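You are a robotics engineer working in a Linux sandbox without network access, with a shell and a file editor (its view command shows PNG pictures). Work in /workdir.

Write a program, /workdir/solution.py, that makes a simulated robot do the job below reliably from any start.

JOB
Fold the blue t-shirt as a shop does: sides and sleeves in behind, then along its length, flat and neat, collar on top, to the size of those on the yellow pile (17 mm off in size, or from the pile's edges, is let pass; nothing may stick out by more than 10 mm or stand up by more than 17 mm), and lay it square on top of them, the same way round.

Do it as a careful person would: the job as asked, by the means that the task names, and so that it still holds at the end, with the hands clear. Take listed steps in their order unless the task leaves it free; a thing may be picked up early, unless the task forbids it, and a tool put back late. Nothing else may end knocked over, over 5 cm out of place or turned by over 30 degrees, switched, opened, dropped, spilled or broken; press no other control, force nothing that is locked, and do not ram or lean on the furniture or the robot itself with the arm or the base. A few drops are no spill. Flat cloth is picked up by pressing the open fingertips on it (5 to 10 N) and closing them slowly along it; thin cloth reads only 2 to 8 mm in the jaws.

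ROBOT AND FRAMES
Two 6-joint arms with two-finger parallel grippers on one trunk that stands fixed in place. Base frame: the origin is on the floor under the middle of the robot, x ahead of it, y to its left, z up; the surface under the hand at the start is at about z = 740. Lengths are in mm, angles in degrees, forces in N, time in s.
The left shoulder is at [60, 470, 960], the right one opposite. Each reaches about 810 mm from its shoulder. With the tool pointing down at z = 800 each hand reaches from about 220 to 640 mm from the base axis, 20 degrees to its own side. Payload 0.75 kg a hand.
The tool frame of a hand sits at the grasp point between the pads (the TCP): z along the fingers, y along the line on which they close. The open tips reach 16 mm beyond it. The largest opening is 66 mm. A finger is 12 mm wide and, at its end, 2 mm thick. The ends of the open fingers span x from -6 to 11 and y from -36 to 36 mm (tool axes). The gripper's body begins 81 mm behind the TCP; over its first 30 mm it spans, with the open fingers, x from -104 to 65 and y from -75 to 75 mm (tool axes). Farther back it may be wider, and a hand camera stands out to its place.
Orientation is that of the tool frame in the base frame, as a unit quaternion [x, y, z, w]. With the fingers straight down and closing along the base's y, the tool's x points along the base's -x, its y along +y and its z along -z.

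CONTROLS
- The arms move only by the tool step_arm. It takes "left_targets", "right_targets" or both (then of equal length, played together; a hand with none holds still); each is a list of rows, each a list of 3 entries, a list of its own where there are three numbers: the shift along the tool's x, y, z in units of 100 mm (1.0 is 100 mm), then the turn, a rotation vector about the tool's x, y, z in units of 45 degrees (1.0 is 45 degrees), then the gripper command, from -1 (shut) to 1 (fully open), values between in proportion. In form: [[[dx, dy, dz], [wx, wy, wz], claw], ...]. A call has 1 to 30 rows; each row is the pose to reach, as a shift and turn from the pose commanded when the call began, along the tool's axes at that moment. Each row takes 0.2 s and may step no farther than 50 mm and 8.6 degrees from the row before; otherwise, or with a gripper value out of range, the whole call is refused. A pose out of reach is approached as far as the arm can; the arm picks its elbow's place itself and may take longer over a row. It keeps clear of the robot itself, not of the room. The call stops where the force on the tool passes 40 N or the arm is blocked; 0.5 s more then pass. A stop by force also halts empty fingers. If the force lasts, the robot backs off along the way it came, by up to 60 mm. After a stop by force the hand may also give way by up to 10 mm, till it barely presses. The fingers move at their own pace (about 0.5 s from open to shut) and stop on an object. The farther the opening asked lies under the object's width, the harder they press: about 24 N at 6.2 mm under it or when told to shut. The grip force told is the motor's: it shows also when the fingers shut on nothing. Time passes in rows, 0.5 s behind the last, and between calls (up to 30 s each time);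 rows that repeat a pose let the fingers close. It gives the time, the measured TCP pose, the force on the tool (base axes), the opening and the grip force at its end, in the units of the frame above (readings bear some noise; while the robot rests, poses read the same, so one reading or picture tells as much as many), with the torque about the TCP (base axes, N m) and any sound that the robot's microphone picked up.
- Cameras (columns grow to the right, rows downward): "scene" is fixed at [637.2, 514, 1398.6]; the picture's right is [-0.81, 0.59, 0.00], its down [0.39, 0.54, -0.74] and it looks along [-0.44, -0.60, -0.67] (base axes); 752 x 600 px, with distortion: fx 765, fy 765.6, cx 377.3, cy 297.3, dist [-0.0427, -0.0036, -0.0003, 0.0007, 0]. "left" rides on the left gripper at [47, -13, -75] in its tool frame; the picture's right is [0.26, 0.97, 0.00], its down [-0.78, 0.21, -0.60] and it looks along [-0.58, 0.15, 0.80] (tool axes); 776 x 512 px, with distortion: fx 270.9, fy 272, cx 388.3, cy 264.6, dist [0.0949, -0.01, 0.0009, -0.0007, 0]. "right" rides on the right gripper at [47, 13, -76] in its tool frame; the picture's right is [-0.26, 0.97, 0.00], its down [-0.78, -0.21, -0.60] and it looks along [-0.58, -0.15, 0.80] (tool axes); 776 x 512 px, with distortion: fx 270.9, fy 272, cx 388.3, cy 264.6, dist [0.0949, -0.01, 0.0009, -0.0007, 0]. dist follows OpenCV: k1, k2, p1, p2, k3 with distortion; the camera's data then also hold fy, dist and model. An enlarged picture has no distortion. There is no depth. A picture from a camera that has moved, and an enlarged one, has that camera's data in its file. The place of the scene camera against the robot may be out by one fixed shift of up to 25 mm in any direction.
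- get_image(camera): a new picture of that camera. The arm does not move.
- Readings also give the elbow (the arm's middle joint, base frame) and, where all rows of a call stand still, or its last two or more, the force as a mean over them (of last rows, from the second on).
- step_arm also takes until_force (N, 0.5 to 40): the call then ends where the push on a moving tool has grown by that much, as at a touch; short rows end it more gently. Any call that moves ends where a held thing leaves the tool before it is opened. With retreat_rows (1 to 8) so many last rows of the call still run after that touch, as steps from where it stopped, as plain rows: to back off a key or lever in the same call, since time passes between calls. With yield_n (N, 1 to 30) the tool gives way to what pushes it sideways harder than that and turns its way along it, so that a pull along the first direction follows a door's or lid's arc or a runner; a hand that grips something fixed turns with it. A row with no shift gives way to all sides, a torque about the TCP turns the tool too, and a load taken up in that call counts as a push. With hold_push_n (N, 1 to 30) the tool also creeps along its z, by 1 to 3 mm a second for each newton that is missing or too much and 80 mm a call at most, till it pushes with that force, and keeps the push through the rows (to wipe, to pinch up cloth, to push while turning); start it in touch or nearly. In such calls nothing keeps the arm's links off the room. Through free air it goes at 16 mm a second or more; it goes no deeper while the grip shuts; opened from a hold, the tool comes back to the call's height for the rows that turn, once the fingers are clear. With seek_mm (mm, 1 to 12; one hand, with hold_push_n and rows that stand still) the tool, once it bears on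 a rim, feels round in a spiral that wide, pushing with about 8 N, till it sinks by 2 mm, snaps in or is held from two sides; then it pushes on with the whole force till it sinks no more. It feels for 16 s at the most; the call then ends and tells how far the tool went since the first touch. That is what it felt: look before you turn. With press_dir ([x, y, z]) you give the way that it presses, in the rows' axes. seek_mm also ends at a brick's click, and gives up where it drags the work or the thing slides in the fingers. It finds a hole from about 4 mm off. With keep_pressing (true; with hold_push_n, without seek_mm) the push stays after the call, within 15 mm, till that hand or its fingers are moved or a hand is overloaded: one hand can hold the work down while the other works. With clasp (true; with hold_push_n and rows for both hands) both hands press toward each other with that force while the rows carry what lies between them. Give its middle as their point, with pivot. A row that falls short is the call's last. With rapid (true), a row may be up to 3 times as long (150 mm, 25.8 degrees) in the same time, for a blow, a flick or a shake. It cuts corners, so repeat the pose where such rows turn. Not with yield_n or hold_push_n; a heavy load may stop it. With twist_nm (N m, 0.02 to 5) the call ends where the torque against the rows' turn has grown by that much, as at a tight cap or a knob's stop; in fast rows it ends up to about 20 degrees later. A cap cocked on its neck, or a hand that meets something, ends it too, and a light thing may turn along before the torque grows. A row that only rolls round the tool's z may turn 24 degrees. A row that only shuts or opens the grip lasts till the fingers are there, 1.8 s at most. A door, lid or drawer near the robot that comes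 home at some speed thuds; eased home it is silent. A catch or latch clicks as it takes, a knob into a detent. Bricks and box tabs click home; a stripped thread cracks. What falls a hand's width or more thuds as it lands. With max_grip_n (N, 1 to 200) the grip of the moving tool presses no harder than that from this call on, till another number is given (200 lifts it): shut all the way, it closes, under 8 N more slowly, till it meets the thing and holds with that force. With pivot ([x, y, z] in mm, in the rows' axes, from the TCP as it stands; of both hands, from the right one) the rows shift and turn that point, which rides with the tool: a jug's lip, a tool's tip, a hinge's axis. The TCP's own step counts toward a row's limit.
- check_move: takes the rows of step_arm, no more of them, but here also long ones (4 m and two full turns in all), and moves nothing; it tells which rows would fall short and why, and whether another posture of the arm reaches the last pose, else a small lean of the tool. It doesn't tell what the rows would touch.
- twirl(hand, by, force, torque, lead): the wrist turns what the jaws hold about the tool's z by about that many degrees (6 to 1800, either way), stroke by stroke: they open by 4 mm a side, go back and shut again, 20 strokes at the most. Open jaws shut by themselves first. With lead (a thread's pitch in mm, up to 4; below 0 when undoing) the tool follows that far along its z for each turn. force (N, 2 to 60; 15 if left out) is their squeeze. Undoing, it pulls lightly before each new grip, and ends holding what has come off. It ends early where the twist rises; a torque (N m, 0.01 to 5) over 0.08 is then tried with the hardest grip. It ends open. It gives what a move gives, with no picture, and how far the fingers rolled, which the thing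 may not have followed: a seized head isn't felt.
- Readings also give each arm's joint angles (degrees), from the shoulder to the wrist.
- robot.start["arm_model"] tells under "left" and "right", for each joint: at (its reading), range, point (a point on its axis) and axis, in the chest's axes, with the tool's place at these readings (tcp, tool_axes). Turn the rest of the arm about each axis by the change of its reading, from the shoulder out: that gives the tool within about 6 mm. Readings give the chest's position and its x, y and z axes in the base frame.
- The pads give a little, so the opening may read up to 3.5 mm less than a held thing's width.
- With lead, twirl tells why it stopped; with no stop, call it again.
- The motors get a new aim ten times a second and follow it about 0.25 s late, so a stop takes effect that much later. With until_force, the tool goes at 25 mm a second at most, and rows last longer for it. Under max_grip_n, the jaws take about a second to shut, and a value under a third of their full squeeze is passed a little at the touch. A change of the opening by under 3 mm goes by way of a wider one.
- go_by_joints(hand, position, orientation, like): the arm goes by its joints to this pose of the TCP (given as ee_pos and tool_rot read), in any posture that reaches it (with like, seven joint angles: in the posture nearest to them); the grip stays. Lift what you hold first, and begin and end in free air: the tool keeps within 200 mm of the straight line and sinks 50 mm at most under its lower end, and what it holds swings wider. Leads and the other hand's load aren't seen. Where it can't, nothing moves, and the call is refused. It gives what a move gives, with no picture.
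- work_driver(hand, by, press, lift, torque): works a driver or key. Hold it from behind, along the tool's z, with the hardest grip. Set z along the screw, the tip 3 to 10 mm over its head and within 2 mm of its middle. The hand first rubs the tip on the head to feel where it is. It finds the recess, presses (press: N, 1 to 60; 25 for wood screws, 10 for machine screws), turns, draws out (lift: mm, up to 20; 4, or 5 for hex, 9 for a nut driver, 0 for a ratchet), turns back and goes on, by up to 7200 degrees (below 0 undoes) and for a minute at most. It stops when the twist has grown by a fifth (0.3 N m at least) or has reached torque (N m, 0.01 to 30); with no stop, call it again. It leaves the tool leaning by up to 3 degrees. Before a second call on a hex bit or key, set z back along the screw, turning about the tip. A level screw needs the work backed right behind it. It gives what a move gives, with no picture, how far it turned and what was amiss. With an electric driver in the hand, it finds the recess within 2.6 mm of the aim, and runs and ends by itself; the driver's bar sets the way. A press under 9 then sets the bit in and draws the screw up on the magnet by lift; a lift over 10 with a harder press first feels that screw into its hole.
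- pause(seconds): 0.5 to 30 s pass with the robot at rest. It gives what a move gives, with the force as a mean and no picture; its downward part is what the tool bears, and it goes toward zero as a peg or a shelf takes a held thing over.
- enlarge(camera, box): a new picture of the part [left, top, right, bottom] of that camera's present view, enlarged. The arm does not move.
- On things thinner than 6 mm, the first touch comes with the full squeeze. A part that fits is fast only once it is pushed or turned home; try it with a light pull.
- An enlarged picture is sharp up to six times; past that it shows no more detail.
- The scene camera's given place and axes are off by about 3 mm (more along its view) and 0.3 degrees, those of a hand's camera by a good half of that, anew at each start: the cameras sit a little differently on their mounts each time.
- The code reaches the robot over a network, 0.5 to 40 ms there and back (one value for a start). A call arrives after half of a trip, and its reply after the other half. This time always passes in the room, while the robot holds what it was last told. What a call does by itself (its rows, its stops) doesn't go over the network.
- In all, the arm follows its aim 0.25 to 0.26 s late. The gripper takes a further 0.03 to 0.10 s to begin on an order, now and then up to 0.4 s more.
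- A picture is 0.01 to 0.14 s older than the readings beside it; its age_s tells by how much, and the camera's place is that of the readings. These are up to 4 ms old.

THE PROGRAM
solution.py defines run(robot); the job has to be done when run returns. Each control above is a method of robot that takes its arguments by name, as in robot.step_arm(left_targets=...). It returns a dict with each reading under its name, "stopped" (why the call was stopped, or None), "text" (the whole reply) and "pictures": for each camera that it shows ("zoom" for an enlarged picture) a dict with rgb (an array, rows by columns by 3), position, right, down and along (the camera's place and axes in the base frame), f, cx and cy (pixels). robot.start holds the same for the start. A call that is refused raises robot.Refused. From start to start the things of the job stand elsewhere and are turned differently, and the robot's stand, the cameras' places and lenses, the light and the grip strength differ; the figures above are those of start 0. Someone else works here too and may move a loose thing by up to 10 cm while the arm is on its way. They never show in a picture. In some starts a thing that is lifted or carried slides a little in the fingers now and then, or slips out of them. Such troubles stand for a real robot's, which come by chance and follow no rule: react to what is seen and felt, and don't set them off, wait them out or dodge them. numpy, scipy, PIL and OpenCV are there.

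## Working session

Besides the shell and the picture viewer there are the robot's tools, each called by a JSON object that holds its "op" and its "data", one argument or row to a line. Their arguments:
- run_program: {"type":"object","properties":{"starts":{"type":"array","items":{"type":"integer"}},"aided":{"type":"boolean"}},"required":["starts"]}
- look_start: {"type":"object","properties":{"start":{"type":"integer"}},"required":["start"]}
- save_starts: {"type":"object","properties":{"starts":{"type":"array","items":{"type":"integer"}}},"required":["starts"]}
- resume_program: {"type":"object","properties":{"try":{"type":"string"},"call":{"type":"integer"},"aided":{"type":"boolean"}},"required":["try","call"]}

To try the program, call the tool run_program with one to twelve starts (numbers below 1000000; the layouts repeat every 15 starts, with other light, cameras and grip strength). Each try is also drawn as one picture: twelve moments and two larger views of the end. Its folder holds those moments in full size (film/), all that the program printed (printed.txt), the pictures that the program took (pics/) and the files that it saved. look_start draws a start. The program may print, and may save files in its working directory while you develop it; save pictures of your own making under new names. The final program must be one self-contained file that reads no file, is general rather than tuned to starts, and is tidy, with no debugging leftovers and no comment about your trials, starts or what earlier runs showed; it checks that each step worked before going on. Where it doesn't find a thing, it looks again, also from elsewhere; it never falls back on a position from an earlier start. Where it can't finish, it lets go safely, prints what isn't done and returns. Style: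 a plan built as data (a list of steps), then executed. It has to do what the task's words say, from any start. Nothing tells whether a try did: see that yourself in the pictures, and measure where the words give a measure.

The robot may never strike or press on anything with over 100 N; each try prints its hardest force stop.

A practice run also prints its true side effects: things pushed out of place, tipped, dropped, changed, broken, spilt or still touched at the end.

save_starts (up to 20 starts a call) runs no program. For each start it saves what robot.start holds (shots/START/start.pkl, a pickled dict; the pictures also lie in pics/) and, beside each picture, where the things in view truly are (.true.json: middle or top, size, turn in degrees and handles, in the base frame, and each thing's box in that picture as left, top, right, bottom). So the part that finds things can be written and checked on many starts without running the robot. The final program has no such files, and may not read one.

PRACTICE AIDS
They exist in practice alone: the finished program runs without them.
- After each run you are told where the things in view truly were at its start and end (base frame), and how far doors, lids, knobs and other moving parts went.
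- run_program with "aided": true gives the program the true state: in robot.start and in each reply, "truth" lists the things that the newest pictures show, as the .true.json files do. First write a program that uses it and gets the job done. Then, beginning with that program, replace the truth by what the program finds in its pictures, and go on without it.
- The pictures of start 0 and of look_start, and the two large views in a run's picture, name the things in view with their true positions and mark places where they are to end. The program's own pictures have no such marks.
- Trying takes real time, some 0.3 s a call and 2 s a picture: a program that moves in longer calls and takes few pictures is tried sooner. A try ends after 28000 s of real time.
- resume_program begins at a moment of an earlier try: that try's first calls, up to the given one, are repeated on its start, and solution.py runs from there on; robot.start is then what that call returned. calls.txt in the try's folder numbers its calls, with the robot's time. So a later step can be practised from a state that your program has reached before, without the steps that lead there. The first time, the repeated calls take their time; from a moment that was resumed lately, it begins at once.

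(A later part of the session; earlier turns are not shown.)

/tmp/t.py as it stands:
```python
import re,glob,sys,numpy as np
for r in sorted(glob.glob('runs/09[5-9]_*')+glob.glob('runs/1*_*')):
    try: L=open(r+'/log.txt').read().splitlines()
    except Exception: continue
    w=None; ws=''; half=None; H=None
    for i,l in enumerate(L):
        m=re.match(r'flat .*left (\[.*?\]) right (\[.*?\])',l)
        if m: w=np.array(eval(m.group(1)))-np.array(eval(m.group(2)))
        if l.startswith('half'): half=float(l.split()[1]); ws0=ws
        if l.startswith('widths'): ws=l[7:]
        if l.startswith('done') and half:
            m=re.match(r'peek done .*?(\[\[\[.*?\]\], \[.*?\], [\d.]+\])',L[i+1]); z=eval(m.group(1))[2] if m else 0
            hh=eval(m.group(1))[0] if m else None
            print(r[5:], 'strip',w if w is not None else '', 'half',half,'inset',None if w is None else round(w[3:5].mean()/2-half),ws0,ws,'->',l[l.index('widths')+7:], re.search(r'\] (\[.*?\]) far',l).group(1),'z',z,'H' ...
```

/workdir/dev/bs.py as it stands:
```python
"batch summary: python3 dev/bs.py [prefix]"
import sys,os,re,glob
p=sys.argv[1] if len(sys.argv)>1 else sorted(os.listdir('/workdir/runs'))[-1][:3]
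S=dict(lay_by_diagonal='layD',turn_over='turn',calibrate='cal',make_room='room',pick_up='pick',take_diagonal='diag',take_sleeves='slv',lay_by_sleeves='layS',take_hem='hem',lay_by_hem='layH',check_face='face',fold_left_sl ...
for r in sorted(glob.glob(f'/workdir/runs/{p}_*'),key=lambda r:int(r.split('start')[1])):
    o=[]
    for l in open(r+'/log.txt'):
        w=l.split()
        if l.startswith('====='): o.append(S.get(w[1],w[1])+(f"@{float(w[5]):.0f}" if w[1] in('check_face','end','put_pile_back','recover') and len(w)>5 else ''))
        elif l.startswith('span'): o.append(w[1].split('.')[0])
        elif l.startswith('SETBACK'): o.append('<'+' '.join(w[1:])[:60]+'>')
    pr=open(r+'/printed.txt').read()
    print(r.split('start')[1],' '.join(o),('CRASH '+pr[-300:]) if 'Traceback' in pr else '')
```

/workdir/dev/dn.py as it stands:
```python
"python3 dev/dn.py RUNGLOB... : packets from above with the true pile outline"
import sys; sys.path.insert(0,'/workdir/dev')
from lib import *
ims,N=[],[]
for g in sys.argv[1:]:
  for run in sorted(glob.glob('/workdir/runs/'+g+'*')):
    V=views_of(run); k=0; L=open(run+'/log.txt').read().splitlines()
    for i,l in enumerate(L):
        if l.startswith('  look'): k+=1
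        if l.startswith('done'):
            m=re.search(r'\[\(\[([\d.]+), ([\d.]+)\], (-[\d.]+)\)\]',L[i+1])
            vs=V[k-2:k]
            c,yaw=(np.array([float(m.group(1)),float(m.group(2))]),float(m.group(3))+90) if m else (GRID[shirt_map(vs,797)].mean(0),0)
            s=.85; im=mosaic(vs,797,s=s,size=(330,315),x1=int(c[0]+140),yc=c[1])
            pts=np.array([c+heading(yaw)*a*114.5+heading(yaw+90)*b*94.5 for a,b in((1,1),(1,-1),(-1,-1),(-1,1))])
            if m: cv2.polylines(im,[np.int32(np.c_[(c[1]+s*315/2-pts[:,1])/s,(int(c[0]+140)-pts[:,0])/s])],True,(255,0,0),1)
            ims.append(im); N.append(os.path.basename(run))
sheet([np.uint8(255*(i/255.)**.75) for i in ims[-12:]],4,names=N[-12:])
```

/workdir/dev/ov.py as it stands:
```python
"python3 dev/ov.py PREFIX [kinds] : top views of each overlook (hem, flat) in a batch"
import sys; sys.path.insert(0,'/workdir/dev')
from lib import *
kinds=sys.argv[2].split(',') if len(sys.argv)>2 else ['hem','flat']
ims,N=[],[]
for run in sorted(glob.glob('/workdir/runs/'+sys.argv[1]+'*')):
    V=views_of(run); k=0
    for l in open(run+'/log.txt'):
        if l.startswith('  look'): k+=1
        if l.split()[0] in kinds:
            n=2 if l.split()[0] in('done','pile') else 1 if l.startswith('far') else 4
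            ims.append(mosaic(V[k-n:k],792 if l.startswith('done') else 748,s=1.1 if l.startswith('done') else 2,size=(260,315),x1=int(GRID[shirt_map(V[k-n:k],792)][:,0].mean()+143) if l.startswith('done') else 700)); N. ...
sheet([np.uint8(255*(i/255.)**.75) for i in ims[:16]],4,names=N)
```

{"op": "run_program", "data": {
  "starts": [110,111,113,116,118,121],
  "aided": true
}}

```text
start 110: the program ran to its end; ended at 336 s after 238 calls; force stops 0; side effects: tee pile was pushed out of place; picture: runs/116_start110/film.png
truly, at the start (base frame, mm): blue t-shirt middle [418.0, -138.0, 768.0], its own corners (two of the hem, then the upper outer ends) [[481.0, -182.0, 742.0], [386.0, -167.0, 741.0], [466.0, -66.0, 741.0], [460.0, -111.0, 776.0]], the middle of its top edge [448.0, -105.0, 769.0], 22% lying open; folded yellow t-shirt middle [433.0, 138.0, 771.0], turned -85.0 degrees; folded yellow t-shirt middle [445.0, 145.0, 750.0], turned -88.0 degrees; red tape gun middle [539.0, -506.0, 769.0], turned 10.0 degrees; brown carton left top flap middle [435.0, -655.0, 749.0], turned to 0.0 degrees (shut 90.0, open 0.0); brown carton left wall middle [345.0, -655.0, 749.0], turned to 2.0 degrees (shut 90.0, open 0.0); brown carton left bottom flap middle [255.0, -655.0, 749.0], turned to 0.0 degrees (shut 90.0, open 0.0); brown carton front top flap middle [439.0, -690.0, 742.0], turned to 0.0 degrees (shut 90.0, open 0.0); brown carton middle [345.0, -690.0, 742.0], turned -90.0 degrees; brown carton front bottom flap middle [251.0, -690.0, 742.0], turned to 0.0 degrees (shut 90.0, open 0.0)
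truly, at the end (base frame, mm): blue t-shirt middle [424.0, -39.0, 745.0], its own corners (two of the hem, then the upper outer ends) [[188.0, 106.0, 749.0], [219.0, -191.0, 746.0], [554.0, -246.0, 757.0], [541.0, 89.0, 755.0]], the middle of its top edge [611.0, -28.0, 742.0], 87% lying open; folded yellow t-shirt middle [431.0, 208.0, 771.0], turned -87.0 degrees; folded yellow t-shirt middle [442.0, 215.0, 750.0], turned -89.0 degrees; red tape gun middle [539.0, -506.0, 769.0], turned 10.0 degrees
truly, parts that move: brown carton left top flap turns from 90 (shut) to 0 (open) degrees: 0 at the start, 0 to 0 on the way, 0 at the end; brown carton left wall turns from 90 (shut) to 0 (open) degrees: 2 at the start, 2 to 2 on the way, 2 at the end; brown carton left bottom flap turns from 90 (shut) to 0 (open) degrees: 0 at the start, 0 to 0 on the way, 0 at the end; brown carton front top flap turns from 90 (shut) to 0 (open) degrees: 0 at the start, 0 to 0 on the way, 0 at the end; brown carton front bottom flap turns from 90 (shut) to 0 (open) degrees: 0 at the start, 0 to 0 on the way, 0 at the end; door lever turns from 0 (shut) to 40 (open) degrees: -0 at the start, -0 to -0 on the way, -0 at the end; light switch rocker turns from -7 (shut) to 7 (open) degrees: 7 at the start, 7 to 7 on the way, 7 at the end
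Could not fold the right side and sleeve in behind: the fingers did not get the cloth.
Could not fold the right side and sleeve in behind: the fingers did not get the cloth.
Could not fold the right side and sleeve in behind: the fingers did not get the cloth.

start 111: the program ran to its end; ended at 364 s after 241 calls; force stops 0; side effects: tee pile was pushed out of place; picture: runs/116_start111/film.png
truly, at the start (base frame, mm): blue t-shirt middle [418.0, 57.0, 768.0], its own corners (two of the hem, then the upper outer ends) [[465.0, -5.0, 742.0], [380.0, 39.0, 741.0], [486.0, 111.0, 741.0], [466.0, 69.0, 776.0]], the middle of its top edge [457.0, 79.0, 769.0], 22% lying open; folded yellow t-shirt middle [469.0, 265.0, 771.0], turned -102.0 degrees; folded yellow t-shirt middle [478.0, 264.0, 750.0], turned -105.0 degrees
truly, at the end (base frame, mm): blue t-shirt middle [386.0, 198.0, 797.0], its own corners (two of the hem, then the upper outer ends) [[459.0, 224.0, 789.0], [479.0, 138.0, 788.0], [446.0, 124.0, 801.0], [454.0, 213.0, 796.0]], the middle of its top edge [487.0, 196.0, 783.0], 27% lying open; folded yellow t-shirt middle [390.0, 191.0, 771.0], turned -90.0 degrees; folded yellow t-shirt middle [402.0, 193.0, 750.0], turned -92.0 degrees; brown carton left bottom flap middle [305.0, -505.0, 749.0], turned to 0.0 degrees (shut 90.0, open 0.0); brown carton left wall middle [395.0, -505.0, 749.0], turned to 2.0 degrees (shut 90.0, open 0.0); brown carton front bottom flap middle [301.0, -540.0, 742.0], turned to 0.0 degrees (shut 90.0, open 0.0); brown carton left top flap middle [485.0, -505.0, 749.0], turned to 0.0 degrees (shut 90.0, open 0.0); brown carton middle [395.0, -540.0, 742.0], turned -90.0 degrees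; red tape gun middle [589.0, -356.0, 769.0], turned 10.0 degrees
truly, parts that move: brown carton left bottom flap turns from 90 (shut) to 0 (open) degrees: 0 at the start, 0 to 0 on the way, 0 at the end; brown carton left wall turns from 90 (shut) to 0 (open) degrees: 2 at the start, 2 to 2 on the way, 2 at the end; brown carton front bottom flap turns from 90 (shut) to 0 (open) degrees: 0 at the start, 0 to 0 on the way, 0 at the end; brown carton left top flap turns from 90 (shut) to 0 (open) degrees: 0 at the start, 0 to 0 on the way, 0 at the end; brown carton front top flap turns from 90 (shut) to 0 (open) degrees: 0 at the start, 0 to 0 on the way, 0 at the end; light switch rocker turns from -7 (shut) to 7 (open) degrees: 7 at the start, 7 to 7 on the way, 7 at the end; brown carton back bottom flap turns from 90 (shut) to 0 (open) degrees: 0 at the start, 0 to 0 on the way, 0 at the end; brown carton back wall turns from 90 (shut) to 0 (open) degrees: 178 at the start, 178 to 178 on the way, 178 at the end

start 113: the program ran to its end; ended at 333 s after 232 calls; force stops 0; side effects: tee pile was pushed out of place; picture: runs/116_start113/film.png
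truly, at the start (base frame, mm): blue t-shirt middle [336.0, -14.0, 768.0], its own corners (two of the hem, then the upper outer ends) [[387.0, -73.0, 742.0], [299.0, -34.0, 741.0], [402.0, 43.0, 741.0], [384.0, 1.0, 776.0]], the middle of its top edge [374.0, 10.0, 769.0], 22% lying open; folded yellow t-shirt middle [411.0, 251.0, 771.0], turned -94.0 degrees; folded yellow t-shirt middle [421.0, 250.0, 750.0], turned -96.0 degrees
truly, at the end (base frame, mm): blue t-shirt middle [398.0, 200.0, 796.0], its own corners (two of the hem, then the upper outer ends) [[490.0, 218.0, 789.0], [457.0, 139.0, 799.0], [462.0, 154.0, 792.0], [460.0, 219.0, 798.0]], the middle of its top edge [505.0, 175.0, 796.0], 25% lying open; folded yellow t-shirt middle [400.0, 195.0, 771.0], turned -88.0 degrees; folded yellow t-shirt middle [410.0, 201.0, 750.0], turned -90.0 degrees; red tape gun middle [489.0, -356.0, 769.0], turned 10.0 degrees; brown carton left wall middle [295.0, -505.0, 749.0], turned to 2.0 degrees (shut 90.0, open 0.0); brown carton left top flap middle [385.0, -505.0, 749.0], turned to 0.0 degrees (shut 90.0, open 0.0); brown carton left bottom flap middle [205.0, -505.0, 749.0], turned to 0.0 degrees (shut 90.0, open 0.0); brown carton middle [295.0, -540.0, 742.0], turned -90.0 degrees; brown carton front top flap middle [389.0, -540.0, 742.0], turned to 0.0 degrees (shut 90.0, open 0.0); brown carton front bottom flap middle [201.0, -540.0, 742.0], turned to 0.0 degrees (shut 90.0, open 0.0)
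truly, parts that move: brown carton left wall turns from 90 (shut) to 0 (open) degrees: 2 at the start, 2 to 2 on the way, 2 at the end; brown carton left top flap turns from 90 (shut) to 0 (open) degrees: 0 at the start, 0 to 0 on the way, 0 at the end; brown carton left bottom flap turns from 90 (shut) to 0 (open) degrees: 0 at the start, 0 to 0 on the way, 0 at the end; brown carton front top flap turns from 90 (shut) to 0 (open) degrees: 0 at the start, 0 to 0 on the way, 0 at the end; brown carton front bottom flap turns from 90 (shut) to 0 (open) degrees: 0 at the start, 0 to 0 on the way, 0 at the end; door lever turns from 0 (shut) to 40 (open) degrees: -0 at the start, -0 to -0 on the way, -0 at the end; light switch rocker turns from -7 (shut) to 7 (open) degrees: 7 at the start, 7 to 7 on the way, 7 at the end; brown carton back wall turns from 90 (shut) to 0 (open) degrees: 178 at the start, 178 to 178 on the way, 178 at the end

start 116: the program ran to its end; ended at 427 s after 295 calls; force stops 0; side effects: none; picture: runs/116_start116/film.png
truly, at the start (base frame, mm): blue t-shirt middle [532.0, -141.0, 768.0], its own corners (two of the hem, then the upper outer ends) [[594.0, -188.0, 742.0], [500.0, -169.0, 741.0], [583.0, -71.0, 741.0], [575.0, -116.0, 776.0]], the middle of its top edge [563.0, -110.0, 769.0], 22% lying open; folded yellow t-shirt middle [426.0, 100.0, 771.0], turned -81.0 degrees; folded yellow t-shirt middle [438.0, 111.0, 750.0], turned -84.0 degrees; brown carton left bottom flap middle [355.0, -655.0, 749.0], turned to 0.0 degrees (shut 90.0, open 0.0); red tape gun middle [639.0, -506.0, 769.0], turned 10.0 degrees; brown carton left wall middle [445.0, -655.0, 749.0], turned to 2.0 degrees (shut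 90.0, open 0.0)
truly, at the end (base frame, mm): blue t-shirt middle [384.0, 149.0, 793.0], its own corners (two of the hem, then the upper outer ends) [[487.0, 192.0, 790.0], [467.0, 28.0, 769.0], [436.0, 97.0, 793.0], [435.0, 195.0, 796.0]], the middle of its top edge [493.0, 153.0, 789.0], 28% lying open; folded yellow t-shirt middle [392.0, 143.0, 771.0], turned -92.0 degrees; folded yellow t-shirt middle [406.0, 136.0, 750.0], turned -92.0 degrees
truly, parts that move: brown carton left bottom flap turns from 90 (shut) to 0 (open) degrees: 0 at the start, 0 to 0 on the way, 0 at the end; brown carton left wall turns from 90 (shut) to 0 (open) degrees: 2 at the start, 2 to 2 on the way, 2 at the end; light switch rocker turns from -7 (shut) to 7 (open) degrees: 7 at the start, 7 to 7 on the way, 7 at the end; brown carton left top flap turns from 90 (shut) to 0 (open) degrees: 0 at the start, 0 to 0 on the way, 0 at the end; brown carton front top flap turns from 90 (shut) to 0 (open) degrees: 0 at the start, 0 to 0 on the way, 0 at the end; brown carton front bottom flap turns from 90 (shut) to 0 (open) degrees: 0 at the start, 0 to 0 on the way, 0 at the end; door lever turns from 0 (shut) to 40 (open) degrees: -0 at the start, -0 to -0 on the way, -0 at the end

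start 118: the program ran to its end; ended at 402 s after 268 calls; force stops 0; side effects: tee pile was pushed out of place; picture: runs/116_start118/film.png
truly, at the start (base frame, mm): blue t-shirt middle [424.0, -88.0, 768.0], its own corners (two of the hem, then the upper outer ends) [[466.0, -154.0, 742.0], [384.0, -103.0, 741.0], [496.0, -40.0, 741.0], [473.0, -80.0, 776.0]], the middle of its top edge [464.0, -70.0, 769.0], 22% lying open; folded yellow t-shirt middle [476.0, 224.0, 771.0], turned -97.0 degrees; folded yellow t-shirt middle [486.0, 221.0, 750.0], turned -99.0 degrees; red tape gun middle [539.0, -406.0, 769.0], turned 10.0 degrees; brown carton left wall middle [345.0, -555.0, 749.0], turned to 2.0 degrees (shut 90.0, open 0.0)
truly, at the end (base frame, mm): blue t-shirt middle [374.0, 169.0, 799.0], its own corners (two of the hem, then the upper outer ends) [[454.0, 235.0, 788.0], [465.0, 123.0, 783.0], [447.0, 145.0, 801.0], [439.0, 173.0, 808.0]], the middle of its top edge [475.0, 156.0, 783.0], 26% lying open; folded yellow t-shirt middle [386.0, 178.0, 771.0], turned -91.0 degrees; folded yellow t-shirt middle [401.0, 171.0, 750.0], turned -94.0 degrees; red tape gun middle [539.0, -406.0, 769.0], turned 10.0 degrees; brown carton left wall middle [345.0, -555.0, 749.0], turned to 2.0 degrees (shut 90.0, open 0.0); brown carton left bottom flap middle [255.0, -555.0, 749.0], turned to 0.0 degrees (shut 90.0, open 0.0); brown carton left top flap middle [435.0, -555.0, 749.0], turned to 0.0 degrees (shut 90.0, open 0.0)
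truly, parts that move: brown carton left wall turns from 90 (shut) to 0 (open) degrees: 2 at the start, 2 to 2 on the way, 2 at the end; brown carton left top flap turns from 90 (shut) to 0 (open) degrees: 0 at the start, 0 to 0 on the way, 0 at the end; brown carton left bottom flap turns from 90 (shut) to 0 (open) degrees: 0 at the start, 0 to 0 on the way, 0 at the end; door lever turns from 0 (shut) to 40 (open) degrees: -0 at the start, -0 to -0 on the way, -0 at the end; brown carton front top flap turns from 90 (shut) to 0 (open) degrees: 0 at the start, 0 to 0 on the way, 0 at the end; brown carton front bottom flap turns from 90 (shut) to 0 (open) degrees: 0 at the start, 0 to 0 on the way, 0 at the end; light switch rocker turns from -7 (shut) to 7 (open) degrees: 7 at the start, 7 to 7 on the way, 7 at the end; brown carton back bottom flap turns from 90 (shut) to 0 (open) degrees: 0 at the start, 0 to 0 on the way, 0 at the end

start 121: the program ran to its end; ended at 331 s after 227 calls; force stops 1, the hardest at 40 N; side effects: tee pile was pushed out of place; picture: runs/116_start121/film.png
truly, at the start (base frame, mm): blue t-shirt middle [435.0, 90.0, 768.0], its own corners (two of the hem, then the upper outer ends) [[467.0, 19.0, 742.0], [394.0, 80.0, 741.0], [513.0, 127.0, 741.0], [485.0, 91.0, 777.0]], the middle of its top edge [477.0, 102.0, 769.0], 22% lying open; folded yellow t-shirt middle [396.0, 341.0, 771.0], turned -99.0 degrees; folded yellow t-shirt middle [406.0, 338.0, 750.0], turned -102.0 degrees; red tape gun middle [589.0, -256.0, 769.0], turned 10.0 degrees; brown carton left wall middle [395.0, -405.0, 749.0], turned to 2.0 degrees (shut 90.0, open 0.0); brown carton left bottom flap middle [305.0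, -405.0, 749.0], turned to 0.0 degrees (shut 90.0, open 0.0)
truly, at the end (base frame, mm): blue t-shirt middle [379.0, 214.0, 797.0], its own corners (two of the hem, then the upper outer ends) [[437.0, 268.0, 805.0], [475.0, 152.0, 790.0], [435.0, 198.0, 789.0], [417.0, 272.0, 806.0]], the middle of its top edge [484.0, 236.0, 783.0], 26% lying open; folded yellow t-shirt middle [401.0, 200.0, 771.0], turned -90.0 degrees; folded yellow t-shirt middle [411.0, 200.0, 750.0], turned -92.0 degrees; brown carton left bottom flap middle [305.0, -405.0, 749.0], turned to 0.0 degrees (shut 90.0, open 0.0); brown carton left wall middle [395.0, -405.0, 749.0], turned to 2.0 degrees (shut 90.0, open 0.0); brown carton front bottom flap middle [301.0, -440.0, 742.0], turned to 0.0 degrees (shut 90.0, open 0.0); brown carton middle [395.0, -440.0, 742.0], turned -90.0 degrees; brown carton left top flap middle [485.0, -405.0, 749.0], turned to 0.0 degrees (shut 90.0, open 0.0); brown carton front top flap middle [489.0, -440.0, 742.0], turned to 0.0 degrees (shut 90.0, open 0.0); red tape gun middle [589.0, -256.0, 769.0], turned 10.0 degrees
truly, parts that move: brown carton left wall turns from 90 (shut) to 0 (open) degrees: 2 at the start, 2 to 2 on the way, 2 at the end; brown carton left bottom flap turns from 90 (shut) to 0 (open) degrees: 0 at the start, 0 to 0 on the way, 0 at the end; brown carton front bottom flap turns from 90 (shut) to 0 (open) degrees: 0 at the start, 0 to 0 on the way, 0 at the end; brown carton left top flap turns from 90 (shut) to 0 (open) degrees: 0 at the start, 0 to 0 on the way, 0 at the end; brown carton front top flap turns from 90 (shut) to 0 (open) degrees: 0 at the start, 0 to 0 on the way, 0 at the end; brown carton back wall turns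 from 90 (shut) to 0 (open) degrees: 178 at the start, 178 to 178 on the way, 178 at the end; brown carton back top flap turns from 90 (shut) to 0 (open) degrees: 0 at the start, 0 to 0 on the way, 0 at the end; brown carton back bottom flap turns from 90 (shut) to 0 (open) degrees: 0 at the start, 0 to 0 on the way, 0 at the end
Could not bring the pile within reach of both hands: a move was stopped.
```

```bash
cd /workdir; python3 dev/bs.py; sed -i "s/glob.glob('runs\/09\[5-9\]_\*')+glob.glob('runs\/1\*_\*')/glob.glob('runs\/'+sys.argv[1]+'*')/; s/re.search(r'\\\\\] (\\\\\[.\*?\\\\\]) far',l).group(1)/l[l.index(']')+2:l.index('widths')]/" /tmp/t.py; cp /tmp/t.py dev/tb.py; python3 dev/tb.py 116; grep -h "^half\|^neat" runs/116*/log.txt; python3 dev/dn.py 116
```

```text
110 cal room pick diag 344 453 layD slv layS hem turn hem turn lay_flat check_flat tuck_right <the fingers did not get the cloth> check_flat tuck_right <the fingers did not get the cloth> check_flat tuck_right <the fingers did not get the cloth> room pick 
111 cal room pick diag 315 454 layD slv diag 446 layD slv layS hem turn lay_flat check_flat tuck_right check_right tuck_left check_strip draw lay check_packet back@364 
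113 cal room pick diag 350 500 layD slv layS hem turn lay_flat check_flat tuck_right check_right tuck_left check_strip draw lay check_packet back@333 
116 cal room pick diag 347 449 layD slv layS hem turn hem hem turn lay_flat check_flat tuck_right check_right tuck_left check_strip draw lay check_packet back@427 
118 cal room pick diag None None 351 455 layD slv layS hem turn hem turn lay_flat check_flat tuck_right check_right tuck_left check_strip draw lay check_packet back@402 
121 cal room pick diag 331 429 layD slv layS hem turn lay_flat check_flat tuck_right check_right tuck_left check_strip draw <a move was stopped> check_strip draw lay check_packet back@330 
116_start111 strip [182 180 180 178 168 165 168 164] half 49.3 inset 37 [6.5, 4.6] [6.5, 4.3] -> [170, 172, 178, 182, 184] [224. 190.] far,left,near,right [ -3.  10.  -5. -10.]  z 819.0 H 86
116_start113 strip [167 169 168 166 164 161 162 162] half 45.9 inset 37 [4.9, 6.5] [4.8, 6.1] -> [118, 170, 170, 170, 174, 120] [243.3 186.5] far,left,near,right [ 8.4  0.   3.7 -3.1]  z 825.0 H 79
116_start116 strip [176 177 177 170 168 164 165 162] half 47.1 inset 37 [6.2, 7.0] [5.3, 6.7] -> [164, 176, 190, 206, 218] [226.5 222.6] far,left,near,right [-8.3  9.4  2.2 20.7]  z 815.0 H 164
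116_start118 strip [163 164 164 158 154 145 141 144] half 40.9 inset 37 [6.6, 4.5] [6.3, 4.2] -> [142, 154, 170, 178, 178] [228. 182.] far,left,near,right [-11.  -6.   7.   0.]  z 828.0 H 112
116_start121 strip [180 176 168 162 154 146 146 131] half 41.0 inset 38 [6.5, 6.8] [6.1, 6.5] -> [140, 168, 170, 180, 162, 132] [234. 190.] far,left,near,right [-16.   10.5  18.  -10. ]  z 824.0 H 116
half 49.3 2.1 54.0
neat True 100 2.3 2.0
half 45.9 0.9 52.3
neat False 828 1.6 1.9
half 47.1 0.8 53.1
neat False 4 1.5 4.4
half 40.9 -0.4 40.0
neat True 1000 4.5 3.0
half 41.0 -2.4 40.0
neat False 1044 12.2 4.3
```

View /workdir/view/a.png

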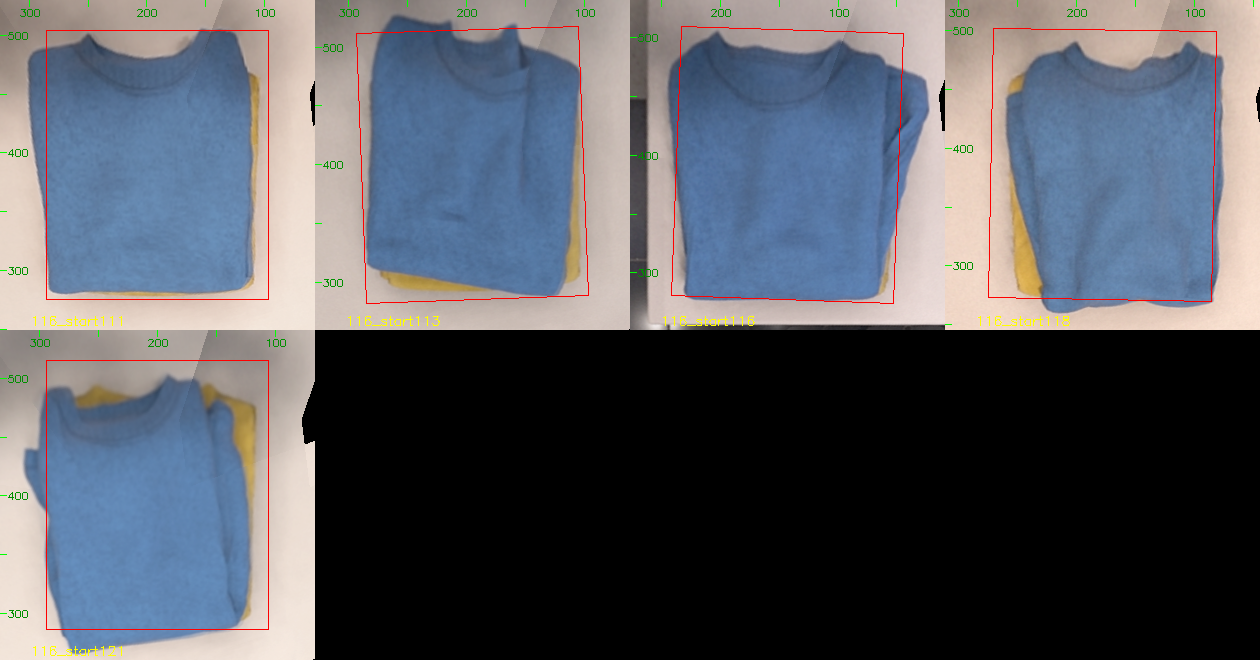

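```bash
cd /workdir; for r in 111 113 116 118 121; do echo == $r; grep -E "^(tuck|flat|pile|line|zero|STOP|take_aim)" runs/116_start$r/log.txt | cut -c1-170; done; echo; echo == 110; grep -E "^(zero|tuck|flat|pinch miss|STOP)" runs/116_start110/log.txt | tail -12| cut -c1-200;  awk '/^===== tuck_right/{p++} p==1&&(/^  t=/||/^peek/){print}' runs/116_start110/log.txt | cut -c1-130 | head -24
```

```text
== 111
zero {'left': array([ 0.6,  0.1,  0.1, -1.3, -1.7, -0.4]), 'right': array([ 0.2, -0. , -0. , -1.2, -1.1, -7.6])} bound -292.0 204.0 430.0 [469.6 268.3]
pile (array([469.6, 269.5]), -11.0, array([225. , 184.4]))
flat 191.0 [432. 372.] collar 2.8e-14 1356.0 left [154, 154, 154, 153, 148, 154, 158, 146] right [-174, -173, -172, -172, -170, -203, -196, -160]
tuck [584. -72. 740.] [220. -95. 740.] 79.0
flat 193.0 [432. 278.] collar -33.9 1292.0 left [130, 132, 134, 135, 134, 142, 148, 131] right [-116, -113, -110, -102, -98, -94, -88, -82]
tuck [588.  72. 740.] [222.  54. 740.] 78.0
flat 189.0 [438. 200.] collar -41.9 1368.0 left [72, 74, 74, 76, 72, 72, 78, 82] right [-110, -106, -106, -102, -96, -93, -90, -82]
pile (array([469.3, 270.1]), -11.8, array([224.1, 184. ]))
pile (array([391.6, 259.4]), -5.7, array([225.5, 185.1]))
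pile (array([392., 195.]), 0.0, array([222., 184.]))
line -24.7 -27.7
== 113
zero {'left': array([ 1. , -0.2, -0.2, -5.8,  0.1, -3.3]), 'right': array([ 0.6, -0.2, -0.2, -3.2, -0.2,  1.7])} bound -290.0 210.0 428.0 [414.  249.9]
pile (array([415.7, 251.5]), -3.4, array([221.1, 184.2]))
pile (array([419.5, 274. ]), 0.7, array([221.8, 184.3]))
flat 199.0 [428. 390.] collar -19.9 1216.0 left [152, 152, 150, 148, 148, 174, 182, 124] right [-162, -166, -166, -168, -168, -186, -203, -146]
tuck [592. -92. 740.] [226. -91. 740.] 73.0
STOP None ["left hand out of reach, approached as far as the arm can: row 1 (row 1: the arm would meet the robot's body; short by 4.0 mm and 0.0 degrees)"]
STOP None ["left hand out of reach, approached as far as the arm can: row 1 (row 1: the arm would meet the robot's body; short by 4.0 mm and 0.0 degrees)"]
STOP None ["left hand out of reach, approached as far as the arm can: row 1 (row 1: the arm would meet the robot's body; short by 4.0 mm and 0.0 degrees)"]
STOP None ["left hand out of reach, approached as far as the arm can: row 1 (row 1: the arm would meet the robot's body; short by 4.0 mm and 0.0 degrees)"]
STOP None ["left hand out of reach, approached as far as the arm can: row 1 (row 1: the arm would meet the robot's body; short by 4.0 mm and 0.0 degrees)"]
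STOP None ["left hand out of reach, approached as far as the arm can: row 1 (row 1: the arm would meet the robot's body; short by 4.0 mm and 0.0 degrees)"]
flat 193.0 [440. 298.] collar -41.9 1244.0 left [132, 132, 132, 132, 132, 174, 181, 135] right [-110, -109, -106, -104, -102, -102, -101, -100]
tuck [602.  56. 740.] [226.  58. 740.] 74.0
flat 199.0 [438. 178.] collar -27.9 1228.0 left [69, 70, 70, 70, 70, 68, 72, 76] right [-98, -99, -98, -96, -94, -93, -90, -86]
pile (array([417.6, 273.6]), 1.1, array([221.1, 183.9]))
pile (array([403., 275.]), 0.0, array([220., 184.]))
pile (array([404.8, 193.7]), 2.3, array([220.8, 184.5]))
line -22.9 -19.3
== 116
zero {'left': array([ 0.1,  0.2,  0.2,  0.7, -0.3, -2.6]), 'right': array([-0.4, -0.1, -0.1,  1.9, -1.4, -2.4])} bound -518.0 258.0 280.0 [426.8  97.6]
pile (array([426.6, 101. ]), 8.3, array([225.9, 184. ]))
pile (array([446.3, 209.3]), 1.1, array([223.6, 184.1]))
STOP stopped in row 4 (right hand): the held thing left the tool; the commanded pose is now the measured one ['stopped in row 4 (right hand): the held thing left the tool
flat 221.0 [414. 386.] collar -61.9 880.0 left [90, 96, 98, 100, 104, 116, 130, 48] right [-216, -213, -212, -210, -210, -233, -252, -170]
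tuck [ 606. -134.  740.] [ 270. -146.  740.] 67.9
flat 221.0 [410. 298.] collar -97.9 808.0 left [82, 85, 90, 92, 96, 111, 122, 40] right [-166, -170, -164, -162, -158, -158, -157, -154]
tuck [608.  -1. 740.] [270.   0. 740.] 80.0
flat 211.0 [430. 184.] collar -89.9 844.0 left [18, 15, 15, 14, 14, 12, 14, 14] right [-158, -162, -162, -156, -154, -152, -151, -148]
pile (array([437., 216.]), 0.0, array([224., 190.]))
pile (array([391., 221.]), 0.0, array([224., 192.]))
pile (array([391.1, 143.3]), -2.2, array([224. , 186.1]))
pile (array([391. , 143.1]), -2.2, array([224.2, 186.3]))
pile (array([391.1, 142.2]), -2.2, array([223.9, 184.6]))
line -73.6 -76.7
STOP None ["right hand out of reach, approached as far as the arm can: row 11 (row 11: the arm can't take that pose from this posture; short by 3.0 mm and 2.0 degrees)"]
== 118
zero {'left': array([-0.7, -0.2, -0.2,  4.4,  2.6, -3.4]), 'right': array([ 0.5, -0.1, -0.1, -3.4,  1.8,  3.3])} bound -336.0 206.0 376.0 [482.4 217.4]
pile (array([476.2, 222.4]), -6.1, array([225.4, 184.9]))
pile (array([463.6, 283.3]), 2.8, array([226.5, 192.6]))
STOP None ['left hand out of reach, approached as far as the arm can: row 9 (row 9: the arm would meet the other arm; short by 4.0 mm and 0.0 degrees)']
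take_aim refused left
flat 179.0 [428. 394.] collar -21.9 740.0 left [130, 130, 132, 132, 132, 143, 157, 115] right [-174, -175, -175, -176, -174, -221, -195, -144]
tuck [576. -94. 740.] [ 218. -108.  740.] 67.0
flat 185.0 [432. 260.] collar -25.9 884.0 left [124, 126, 128, 126, 123, 134, 150, 116] right [-94, -94, -92, -94, -96, -96, -96, -100]
tuck [586.  58. 740.] [218.  74. 740.] 60.0
flat 191.0 [438. 170.] collar -1.9 884.0 left [67, 70, 68, 64, 62, 58, 55, 57] right [-96, -94, -96, -94, -92, -87, -86, -87]
pile (array([463.6, 282.7]), 3.1, array([226.1, 192.5]))
pile (array([384.2, 285.1]), 2.7, array([226. , 192.5]))
pile (array([384., 171.]), 0.0, array([226., 188.]))
line -13.5 -11.0
== 121
zero {'left': array([-1.2, -0.2, -0.2,  6. , -2.1, -0.4]), 'right': array([ 0.4, -0. , -0. , -1.4, -0.1,  1.1])} bound -192.0 206.0 532.0 [393.6 348.9]
pile (array([395.6, 341.9]), -9.0, array([223.6, 180.6]))
STOP stopped in row 4 (right hand): the held thing left the tool; the commanded pose is now the measured one ['stopped in row 4 (right hand): the held thing left the tool
flat 189.0 [442. 404.] collar -17.9 1376.0 left [166, 164, 163, 162, 160, 189, 193, 164] right [-160, -161, -162, -162, -164, -191, -202, -164]
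tuck [594. -90. 740.] [222. -83. 740.] 77.0
flat 195.0 [440. 300.] collar -31.9 1228.0 left [144, 144, 144, 146, 146, 189, 188, 148] right [-100, -100, -100, -100, -99, -96, -102, -96]
tuck [612.  58. 740.] [220.  68. 740.] 76.0
STOP None ['right hand out of reach, approached as far as the arm can: row 6 (row 6: the arm would meet the other arm; short by 4.0 mm and 0.0 degrees)']
take_aim refused left
flat 193.0 [446. 186.] collar -3.9 1288.0 left [86, 84, 76, 72, 65, 61, 56, 47] right [-94, -94, -92, -90, -89, -86, -92, -84]
pile (array([395.5, 342.2]), -8.8, array([223.7, 180.2]))
STOP stopped in row 18 (left hand): the force on the tool passed its limit at 40 N (the readings are from after the stop); the commanded pose is now the measured one ['st
flat 193.0 [446. 186.] collar -3.9 1288.0 left [86, 83, 76, 72, 64, 60, 55, 47] right [-94, -93, -92, -90, -90, -86, -91, -84]
pile (array([400., 231.]), 0.0, array([222., 192.]))
pile (array([401., 207.]), 0.0, array([224., 180.]))
line 12.5 5.9

== 110
tuck [588. -96. 740.] [ 222.  -133.5  740. ] 65.4
STOP None ["left hand out of reach, approached as far as the arm can: row 2 (row 2: the arm would meet the robot's body; short by 9.0 mm and 0.0 degrees)"]
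STOP None ["left hand out of reach, approached as far as the arm can: row 1 (row 1: the arm would meet the robot's body; short by 4.0 mm and 0.0 degrees)"]
STOP None ["left hand out of reach, approached as far as the arm can: row 1 (row 1: the arm would meet the robot's body; short by 4.0 mm and 0.0 degrees)"]
STOP None ["left hand out of reach, approached as far as the arm can: row 1 (row 1: the arm would meet the robot's body; short by 5.0 mm and 0.0 degrees)"]
STOP None ["left hand out of reach, approached as far as the arm can: row 1 (row 1: the arm would meet the robot's body; short by 4.0 mm and 0.0 degrees)"]
STOP None ["left hand out of reach, approached as far as the arm can: row 1 (row 1: the arm would meet the robot's body; short by 4.0 mm and 0.0 degrees)"]
STOP None ["left hand out of reach, approached as far as the arm can: row 1 (row 1: the arm would meet the robot's body; short by 4.0 mm and 0.0 degrees)"]
STOP None ["left hand out of reach, approached as far as the arm can: row 1 (row 1: the arm would meet the robot's body; short by 4.0 mm and 0.0 degrees)"]
STOP None ["left hand out of reach, approached as far as the arm can: row 1 (row 1: the arm would meet the robot's body; short by 5.0 mm and 0.0 degrees)"]
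STOP None ["left hand out of reach, approached as far as the arm can: row 1 (row 1: the arm would meet the robot's body; short by 4.0 mm and 0.0 degrees)"]
pinch miss {'right': array([4.2, 1.9, 7.3]), 'left': array([-2.4,  2.3,  0.3])}
  t=223.8 r=745 #146 r [571. -68. 828.] err [ -7.4  -3.9 -14. ] rot 3 w 63.6 F [-5.0, -4.3, 2.3] q [ 44.  51.  61. -30.  41.  52.]
  t=223.8 r=745 #146 l [ 223. -128.  830.] err [  0.6   6.9 -14.5] rot 2 w 63.6 F [-2.5, 11.4, 1.0] q [ -70.   60.   38.  -16.   7
  t=224.7 r=746 #147 r [571. -68. 793.] err [ -7.5  -4.2 -14.4] rot 3 w 63.6 F [-6.2, -5.3, 2.2] q [ 44.  55.  61. -32.  37.  55.]
  t=224.7 r=746 #147 l [ 223. -128.  795.] err [1.6 3.6 7.1] rot 1 w 63.6 F [-0.1, 0.6, 1.6] q [ -70.   62.   40.  -17.   70. -116
  t=226.2 r=751 #148 r [579. -63. 823.] err [ -9.1  -2.8 -24.8] rot 3 w 34.4 F [-3.6, -3.2, -1.1] q [ 44.  54.  57. -29.  42.  50.
  t=226.2 r=751 #148 l [ 222. -132.  803.] err [0.5 6.7 3.2] rot 2 w 33.7 F [-3.8, 12.0, 0.8] q [ -70.   63.   37.  -16.   72. -11
  t=227.7 r=754 #149 r [579. -63. 772.] err [-6.  -0.5 -9.8] rot 2 w 34.4 F [-5.1, -5.6, 4.2] q [ 44.  59.  57. -32.  37.  54.]
  t=227.7 r=754 #149 l [ 222. -132.  752.] err [2.1 3.9 8.8] rot 1 w 33.7 F [-0.1, -1.4, 1.3] q [ -70.   67.   37.  -17.   67. -11
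  t=228.4 r=757 #150 r [579. -63. 768.] err [-5.   0.2 -6.6] rot 2 w 34.0 F [-5.4, -5.7, 6.7] q [ 44.  59.  57. -32.  37.  55.]
  t=228.4 r=757 #150 l [ 222. -132.  748.] err [ 2.2  3.6 11.8] rot 1 w 33.7 F [1.4, -1.8, 2.2] q [ -70.   68.   37.  -17.   66. -
  t=229.1 r=760 #151 r [579. -63. 764.] err [-4.1  0.9 -3.4] rot 1 w 34.0 F [-5.3, -3.5, 8.8] q [ 44.  60.  57. -33.  37.  55.]
  t=229.1 r=760 #151 l [ 222. -132.  744.] err [ 2.1  3.9 14.7] rot 1 w 33.7 F [-0.3, -1.6, 1.8] q [ -70.   68.   37.  -17.   66. 
  t=229.9 r=763 #152 l [ 222. -132.  740.] err [ 2.1  3.9 18.7] rot 1 w 33.7 F [1.0, -0.9, 1.6] q [ -70.   69.   37.  -17.   66. -
  t=230.6 r=766 #153 l [ 222. -132.  736.] err [ 2.1  3.9 22.7] rot 1 w 33.7 F [0.2, -1.5, 2.5] q [ -70.   69.   37.  -17.   65. -
  t=231.3 r=768 #154 l [ 222. -132.  732.] err [ 2.   4.4 26.2] rot 1 w 33.7 F [0.4, -1.1, 1.9] q [ -70.   70.   37.  -17.   65. -
  t=232.0 r=771 #155 r [579. -63. 760.] err [-1.7  1.7  0.5] rot 1 w 34.0 F [-7.0, -4.8, 10.5] q [ 44.  60.  57. -33.  37.  55.]
  t=232.0 r=771 #155 l [ 222. -132.  728.] err [ 2.   4.4 30.2] rot 1 w 33.7 F [0.1, -1.2, 2.1] q [ -70.   70.   36.  -17.   65. -
  t=232.7 r=774 #156 l [ 222. -132.  724.] err [ 2.   4.4 34.2] rot 1 w 33.7 F [1.3, -0.8, 1.6] q [ -70.   71.   36.  -17.   65. -
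  t=233.5 r=777 #157 l [ 222. -132.  720.] err [ 2.   4.4 38.2] rot 1 w 33.7 F [0.1, 0.5, 1.7] q [ -70.   71.   36.  -17.   64. -1
  t=234.2 r=779 #158 l [ 222. -132.  716.] err [ 0.9  4.1 42.2] rot 1 w 33.7 F [-0.4, -0.1, 1.4] q [ -70.   72.   36.  -17.   64. 
  t=241.7 r=808 #159 r [579. -63. 760.] err [0.2 1.6 0.9] rot 1 w 3.3 F [-1.6, -0.8, 7.8] q [ 44.  60.  57. -33.  37.  55.]
  t=241.7 r=808 #159 l [ 222. -132.  716.] err [-0.7  6.8 37.4] rot 2 w 0.0 F [-0.6, 4.2, 1.6] q [ -70.   72.   36.  -17.   64. -1
  t=242.9 r=814 #160 l [ 222. -132.  718.] err [-1.2  7.9 35.7] rot 2 w 28.1 F [-2.5, 8.2, 0.9] q [ -70.   72.   36.  -17.   64. -
  t=242.9 r=814 #160 r [579. -63. 762.] err [ 0.7  1.1 -1.1] rot 0 w 28.1 F [1.9, 2.4, 7.5] q [ 44.  60.  57. -33.  37.  55.]
```

```bash
cd /workdir; awk '/^===== draw_pile_near/{p++} p>=1&&(/^  t=/||/^peek/||/^STOP/||/^pile/||/^pushed/){print} /^===== lay_on/{exit}' runs/116_start121/log.txt | sed 's/array//g; s/\[\[\[.*\]\], \[[^]]*\], [0-9.]*\]//' | cut -c1-150; for r in 111 113 116 118 121; do awk '/^===== lay_on/{p=1} p&&/^half/{q=1} q&&(/^  t=/){print} /^peek laid/{print; exit}' runs/116_start$r/log.txt | cut -c1-75 | tail -7; echo; done; python3 dev/ov.py 116_start11[08] flat; cp view/a.png view/b.png
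```

```text
  t=236.8 r=783 #163 r [ 330. -300. 1100.] err [ 1.2  4.5 -6.8] rot 2 w 65.9 F [4.3, 3.1, 2.0] q [32. -7. 91.  0. 97. 32.]
  t=238.5 r=784 #164 l [ 321.  277. 1080.] err [-1.  -2.6 -8.3] rot 2 w 65.9 F [4.2, -2.9, 1.3] q [-37.  -7.  94.   0.  93. -37.]
  t=240.0 r=786 #166 l [ 321.  382. 1080.] err [ 0.  -1.5 -4.3] rot 3 w 65.9 F [3.6, -1.8, 1.9] q [-19. -16. 103.   0.  93. -19.]
pile (([395.5, 342.2]), -8.8, ([223.7, 180.2]))
peek pile [([ 320.,  381., 1060.]), ([ 331., -297., 1077.])]  [([396.0, 341.0], -99.0)]
  t=243.9 r=790 #169 r [ 330. -300. 1100.] err [ 0.8  3.2 -7.3] rot 2 w 65.9 F [3.0, 2.3, 2.1] q [32. -7. 91.  0. 97. 32.]
  t=243.9 r=790 #169 l [395. 473. 900.] err [-1.5  0.1 -1.1] rot 3 w 65.9 F [0.5, 0.9, 2.1] q [ 17.   9. 116. -31.  68. 122.]
  t=245.9 r=791 #170 l [395. 475. 792.] err [-2.6 -0.  -0.6] rot 2 w 65.9 F [0.5, 0.4, 2.1] q [ 17.  24. 120. -37.  52. 135.]
  t=247.4 r=792 #171 l [398. 475. 767.] err [-6.   1.   0.6] rot 3 w 64.8 F [-7.8, 0.8, 11.4] q [ 17.  28. 120. -39.  49. 138.]
peek push [([392., 468., 754.]), ([ 330., -297., 1076.])]  [([396.0, 341.0], -99.0)]
  t=251.4 r=797 #173 l [398. 301. 767.] err [ 8.8 54.7  0.2] rot 4 w 65.9 F [1.4, 0.9, 0.5] q [-12.  28. 122. -54.  37. 124.]
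STOP stopped in row 18 (left hand): the force on the tool passed its limit at 40 N (the readings are from after the stop); the commanded pose is now t
peek setback [([407., 349., 753.]), ([ 330., -297., 1077.])]  [([401.0, 234.0], -89.0)]
  t=253.3 r=799 #176 l [407. 356. 768.] err [ 0.2  0.9 -0.8] rot 2 w 65.9 F [-0.8, 0.8, 6.9] q [ -3.  27. 123. -52.  39. 128.]
  t=255.2 r=800 #177 l [407. 363. 930.] err [ -4.   -2.5 -11.2] rot 4 w 65.9 F [0.4, -0.1, -2.8] q [ -1.   4. 116. -34.  61. 102.]
  t=256.4 r=801 #178 r [ 330. -300. 1100.] err [ 0.3  2.9 -7.2] rot 2 w 65.9 F [-0.1, 0.6, 0.0] q [32. -7. 91.  0. 97. 32.]
  t=259.9 r=802 #179 l [ 330.  300. 1100.] err [  1.9   1.4 -12.2] rot 3 w 65.9 F [0.7, -0.5, -2.1] q [-32.  -7.  91.   0.  97. -32.]
  t=260.6 r=803 #180 r [ 330. -300. 1100.] err [ 0.3  2.9 -7.2] rot 2 w 65.9 F [0.1, 0.8, -0.7] q [32. -7. 91.  0. 97. 32.]
  t=262.4 r=804 #181 l [ 385.  180. 1180.] err [ 0.1  3.1 -7.8] rot 2 w 65.9 F [-5.0, 4.2, -4.8] q [-44.  12.  52.   4. 103. -22.]
  t=262.4 r=804 #181 r [ 385. -160. 1180.] err [  1.5   3.6 -12.4] rot 2 w 65.9 F [-4.1, -5.1, -5.8] q [46. 12. 53. -5. 98. 25.]
  t=264.0 r=806 #184 l [ 290.  180. 1180.] err [  7.6  -2.5 -11.1] rot 2 w 65.9 F [4.5, -4.9, 3.8] q [-52.   8.  56.   0. 116. -32.]
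  t=264.0 r=806 #184 r [ 290. -160. 1180.] err [  4.4   7.3 -15.9] rot 2 w 65.9 F [1.7, 1.4, -0.7] q [ 53.  10.  53.   0. 115.  33.]
peek flat [([ 297.,  178., 1153.]), ([ 294., -153., 1148.])]  [([401.0, 234.0], -89.0)]
  t=266.1 r=810 #188 r [ 330. -300. 1100.] err [ 1.6  6.3 -8.1] rot 2 w 65.9 F [4.3, 2.5, 2.7] q [32. -7. 91.  0. 97. 32.]
  t=267.9 r=811 #189 l [ 320.  277. 1080.] err [ 1.5 -2.4 -6. ] rot 2 w 65.9 F [3.3, -2.5, 1.3] q [-37.  -7.  94.   0.  93. -37.]
  t=269.4 r=813 #191 l [ 320.  382. 1080.] err [ 1.1 -0.3 -5.2] rot 3 w 65.9 F [3.1, -1.5, 1.8] q [-19. -16. 103.   0.  93. -19.]
pile (([400., 231.]), 0.0, ([222., 192.]))
peek pile [([ 321.,  382., 1059.]), ([ 330., -294., 1075.])]  [([401.0, 234.0], -89.0)]
  t=273.1 r=817 #194 r [ 330. -300. 1100.] err [ 0.7  5.8 -8. ] rot 2 w 65.9 F [2.8, 2.4, 0.9] q [32. -7. 91.  0. 97. 32.]
  t=273.1 r=817 #194 l [400. 362. 900.] err [-1.1 -1.3 -1.7] rot 3 w 65.9 F [0.3, -0.6, 1.8] q [ -1.   7. 119. -36.  59. 109.]
  t=275.0 r=818 #195 l [400. 364. 792.] err [-1.   1.  -1.3] rot 2 w 65.9 F [0.5, 0.5, 2.1] q [ -1.  23. 123. -46.  44. 126.]
  t=275.9 r=819 #196 l [401. 363. 768.] err [-4.8  1.9 -0.3] rot 2 w 64.8 F [-6.1, 2.6, 11.1] q [ -1.  27. 123. -49.  41. 130.]
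peek push [([396., 357., 754.]), ([ 330., -295., 1075.])]  [([401.0, 234.0], -89.0)]
  t=278.2 r=822 #198 l [401. 300. 768.] err [-2.4  4.1 -0.6] rot 2 w 65.9 F [-2.8, 1.4, 5.5] q [-12.  28. 121. -53.  38. 124.]
pushed left [ 0.  -0.5 -0.9] 66.0 [398.6 296.1 753.6] [400. 293.]
  t=280.4 r=823 #199 l [400. 321. 900.] err [ -5.4   0.2 -11.8] rot 3 w 65.9 F [-0.5, -0.3, -2.7] q [ -8.   8. 118. -37.  56. 103.]
  t=284.1 r=824 #200 l [ 330.  300. 1100.] err [  1.3   1.1 -10.1] rot 3 w 65.9 F [0.4, 0.8, -2.1] q [-32.  -7.  91.   0.  97. -32.]
  t=285.8 r=825 #201 l [ 325.  132. 1080.] err [ 0.5  4.7 -8.2] rot 2 w 65.9 F [-4.8, 5.1, -4.0] q [-52.  14.  67.   0.  98. -52.]
  t=287.4 r=827 #203 l [ 325.  237. 1080.] err [ 0.1 -1.6 -9.3] rot 3 w 65.9 F [3.0, -4.2, 1.9] q [-41.  -1.  88.   0.  94. -41.]
pile (([401., 207.]), 0.0, ([224., 180.]))
peek pile [([ 325.,  236., 1055.]), ([ 330., -295., 1075.])]  [([402.0, 200.0], -90.0)]
  t=341.6 r=1080 #228 l [ 542.  262. 1021.] err [ -3.3  -8.3 -19.6] rot 2 w
  t=341.6 r=1080 #228 r [ 539.  126. 1011.] err [ -2.3   1.2 -19.5] rot 2 w
  t=346.2 r=1107 #229 l [345. 267. 862.] err [-4.3 -2.5 -6.1] rot 1 w 6.2 F
  t=346.2 r=1107 #229 r [344. 129. 860.] err [ -4.6   1.3 -20.3] rot 2 w 4.
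  t=348.2 r=1119 #230 l [310. 261. 815.] err [ 2.3 -1.8  0.4] rot 1 w 6.5 F
  t=348.2 r=1119 #230 r [310. 130. 829.] err [ 0.4 -1.1 -9.7] rot 1 w 4.3 F
peek laid [array([317., 247., 806.]), array([315., 141., 810.])] [[[457.0, 

  t=311.7 r=946 #219 l [ 543.  263. 1019.] err [ -2.8  -7.8 -19.3] rot 1 w 
  t=311.7 r=946 #219 r [ 545.  135. 1009.] err [ -0.   -0.7 -19.2] rot 2 w 
  t=316.8 r=973 #220 l [355. 259. 862.] err [-3.4 -2.9 -7.6] rot 1 w 4.8 F 
  t=316.8 r=973 #220 r [356. 131. 859.] err [ -0.7  -2.4 -20.5] rot 1 w 6.1
  t=318.8 r=986 #221 l [320. 253. 817.] err [ 0.9 -1.4 -1. ] rot 2 w 4.8 F 
  t=318.8 r=986 #221 r [321. 132. 829.] err [  5.5  -3.7 -10.5] rot 1 w 6.1
peek laid [array([326., 240., 806.]), array([331., 141., 810.])] [[[492.0, 

  t=407.2 r=1166 #281 l [345. 212. 862.] err [108.6  -7.1  50.6] rot 4 w 5.
  t=407.2 r=1166 #281 r [340.  81. 860.] err [108.6  -2.5  38.5] rot 12 w 6
  t=411.3 r=1189 #284 l [345. 212. 862.] err [-1.9 -1.5 -5.7] rot 2 w 5.3 F
  t=411.3 r=1189 #284 r [340.  81. 860.] err [ -3.8  -0.3 -17.3] rot 1 w 6.
  t=413.3 r=1201 #285 l [309. 208. 815.] err [ 2.3  0.2 -0.6] rot 1 w 5.3 F
  t=413.3 r=1201 #285 r [306.  85. 826.] err [ 0.1 -2.1 -6.4] rot 1 w 6.7 F
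peek laid [array([315., 196., 804.]), array([311.,  94., 811.])] [[[489.0, 

  t=382.6 r=1170 #257 l [ 532.  225. 1015.] err [  1.1  -2.6 -19. ] rot 4 w
  t=382.6 r=1170 #257 r [ 532.  114. 1010.] err [  0.5  -3.1 -20.2] rot 3 w
  t=386.5 r=1191 #258 l [333. 227. 863.] err [ 0.8  1.9 -7.1] rot 2 w 5.9 F
  t=386.5 r=1191 #258 r [334. 121. 864.] err [  0.9  -5.9 -26.3] rot 3 w 4.
  t=388.5 r=1202 #259 l [298. 222. 818.] err [ 3.2  1.4 -0.6] rot 2 w 6.3 F
  t=388.5 r=1202 #259 r [297. 123. 837.] err [  5.5  -7.3 -20.2] rot 3 w 4.
peek laid [array([304., 214., 805.]), array([306., 126., 805.])] [[[456.0, 

  t=310.1 r=916 #216 l [ 524.  261. 1033.] err [  0.8  -2.2 -17.6] rot 3 w 
  t=310.1 r=916 #216 r [ 525.  146. 1011.] err [  0.9   1.  -25.7] rot 3 w 
  t=315.1 r=949 #217 l [350. 263. 861.] err [-0.9  2.6 -5.8] rot 3 w 6.1 F 
  t=315.1 r=949 #217 r [350. 153. 870.] err [ -4.8  -1.2 -33.9] rot 3 w 6.5
  t=317.1 r=963 #218 l [316. 258. 817.] err [4.5 1.5 0.5] rot 1 w 6.1 F [3.
  t=317.1 r=963 #218 r [320. 155. 845.] err [  0.6  -5.6 -30. ] rot 3 w 6.5
peek laid [array([324., 250., 805.]), array([324., 158., 802.])] [[[446.0, 
```

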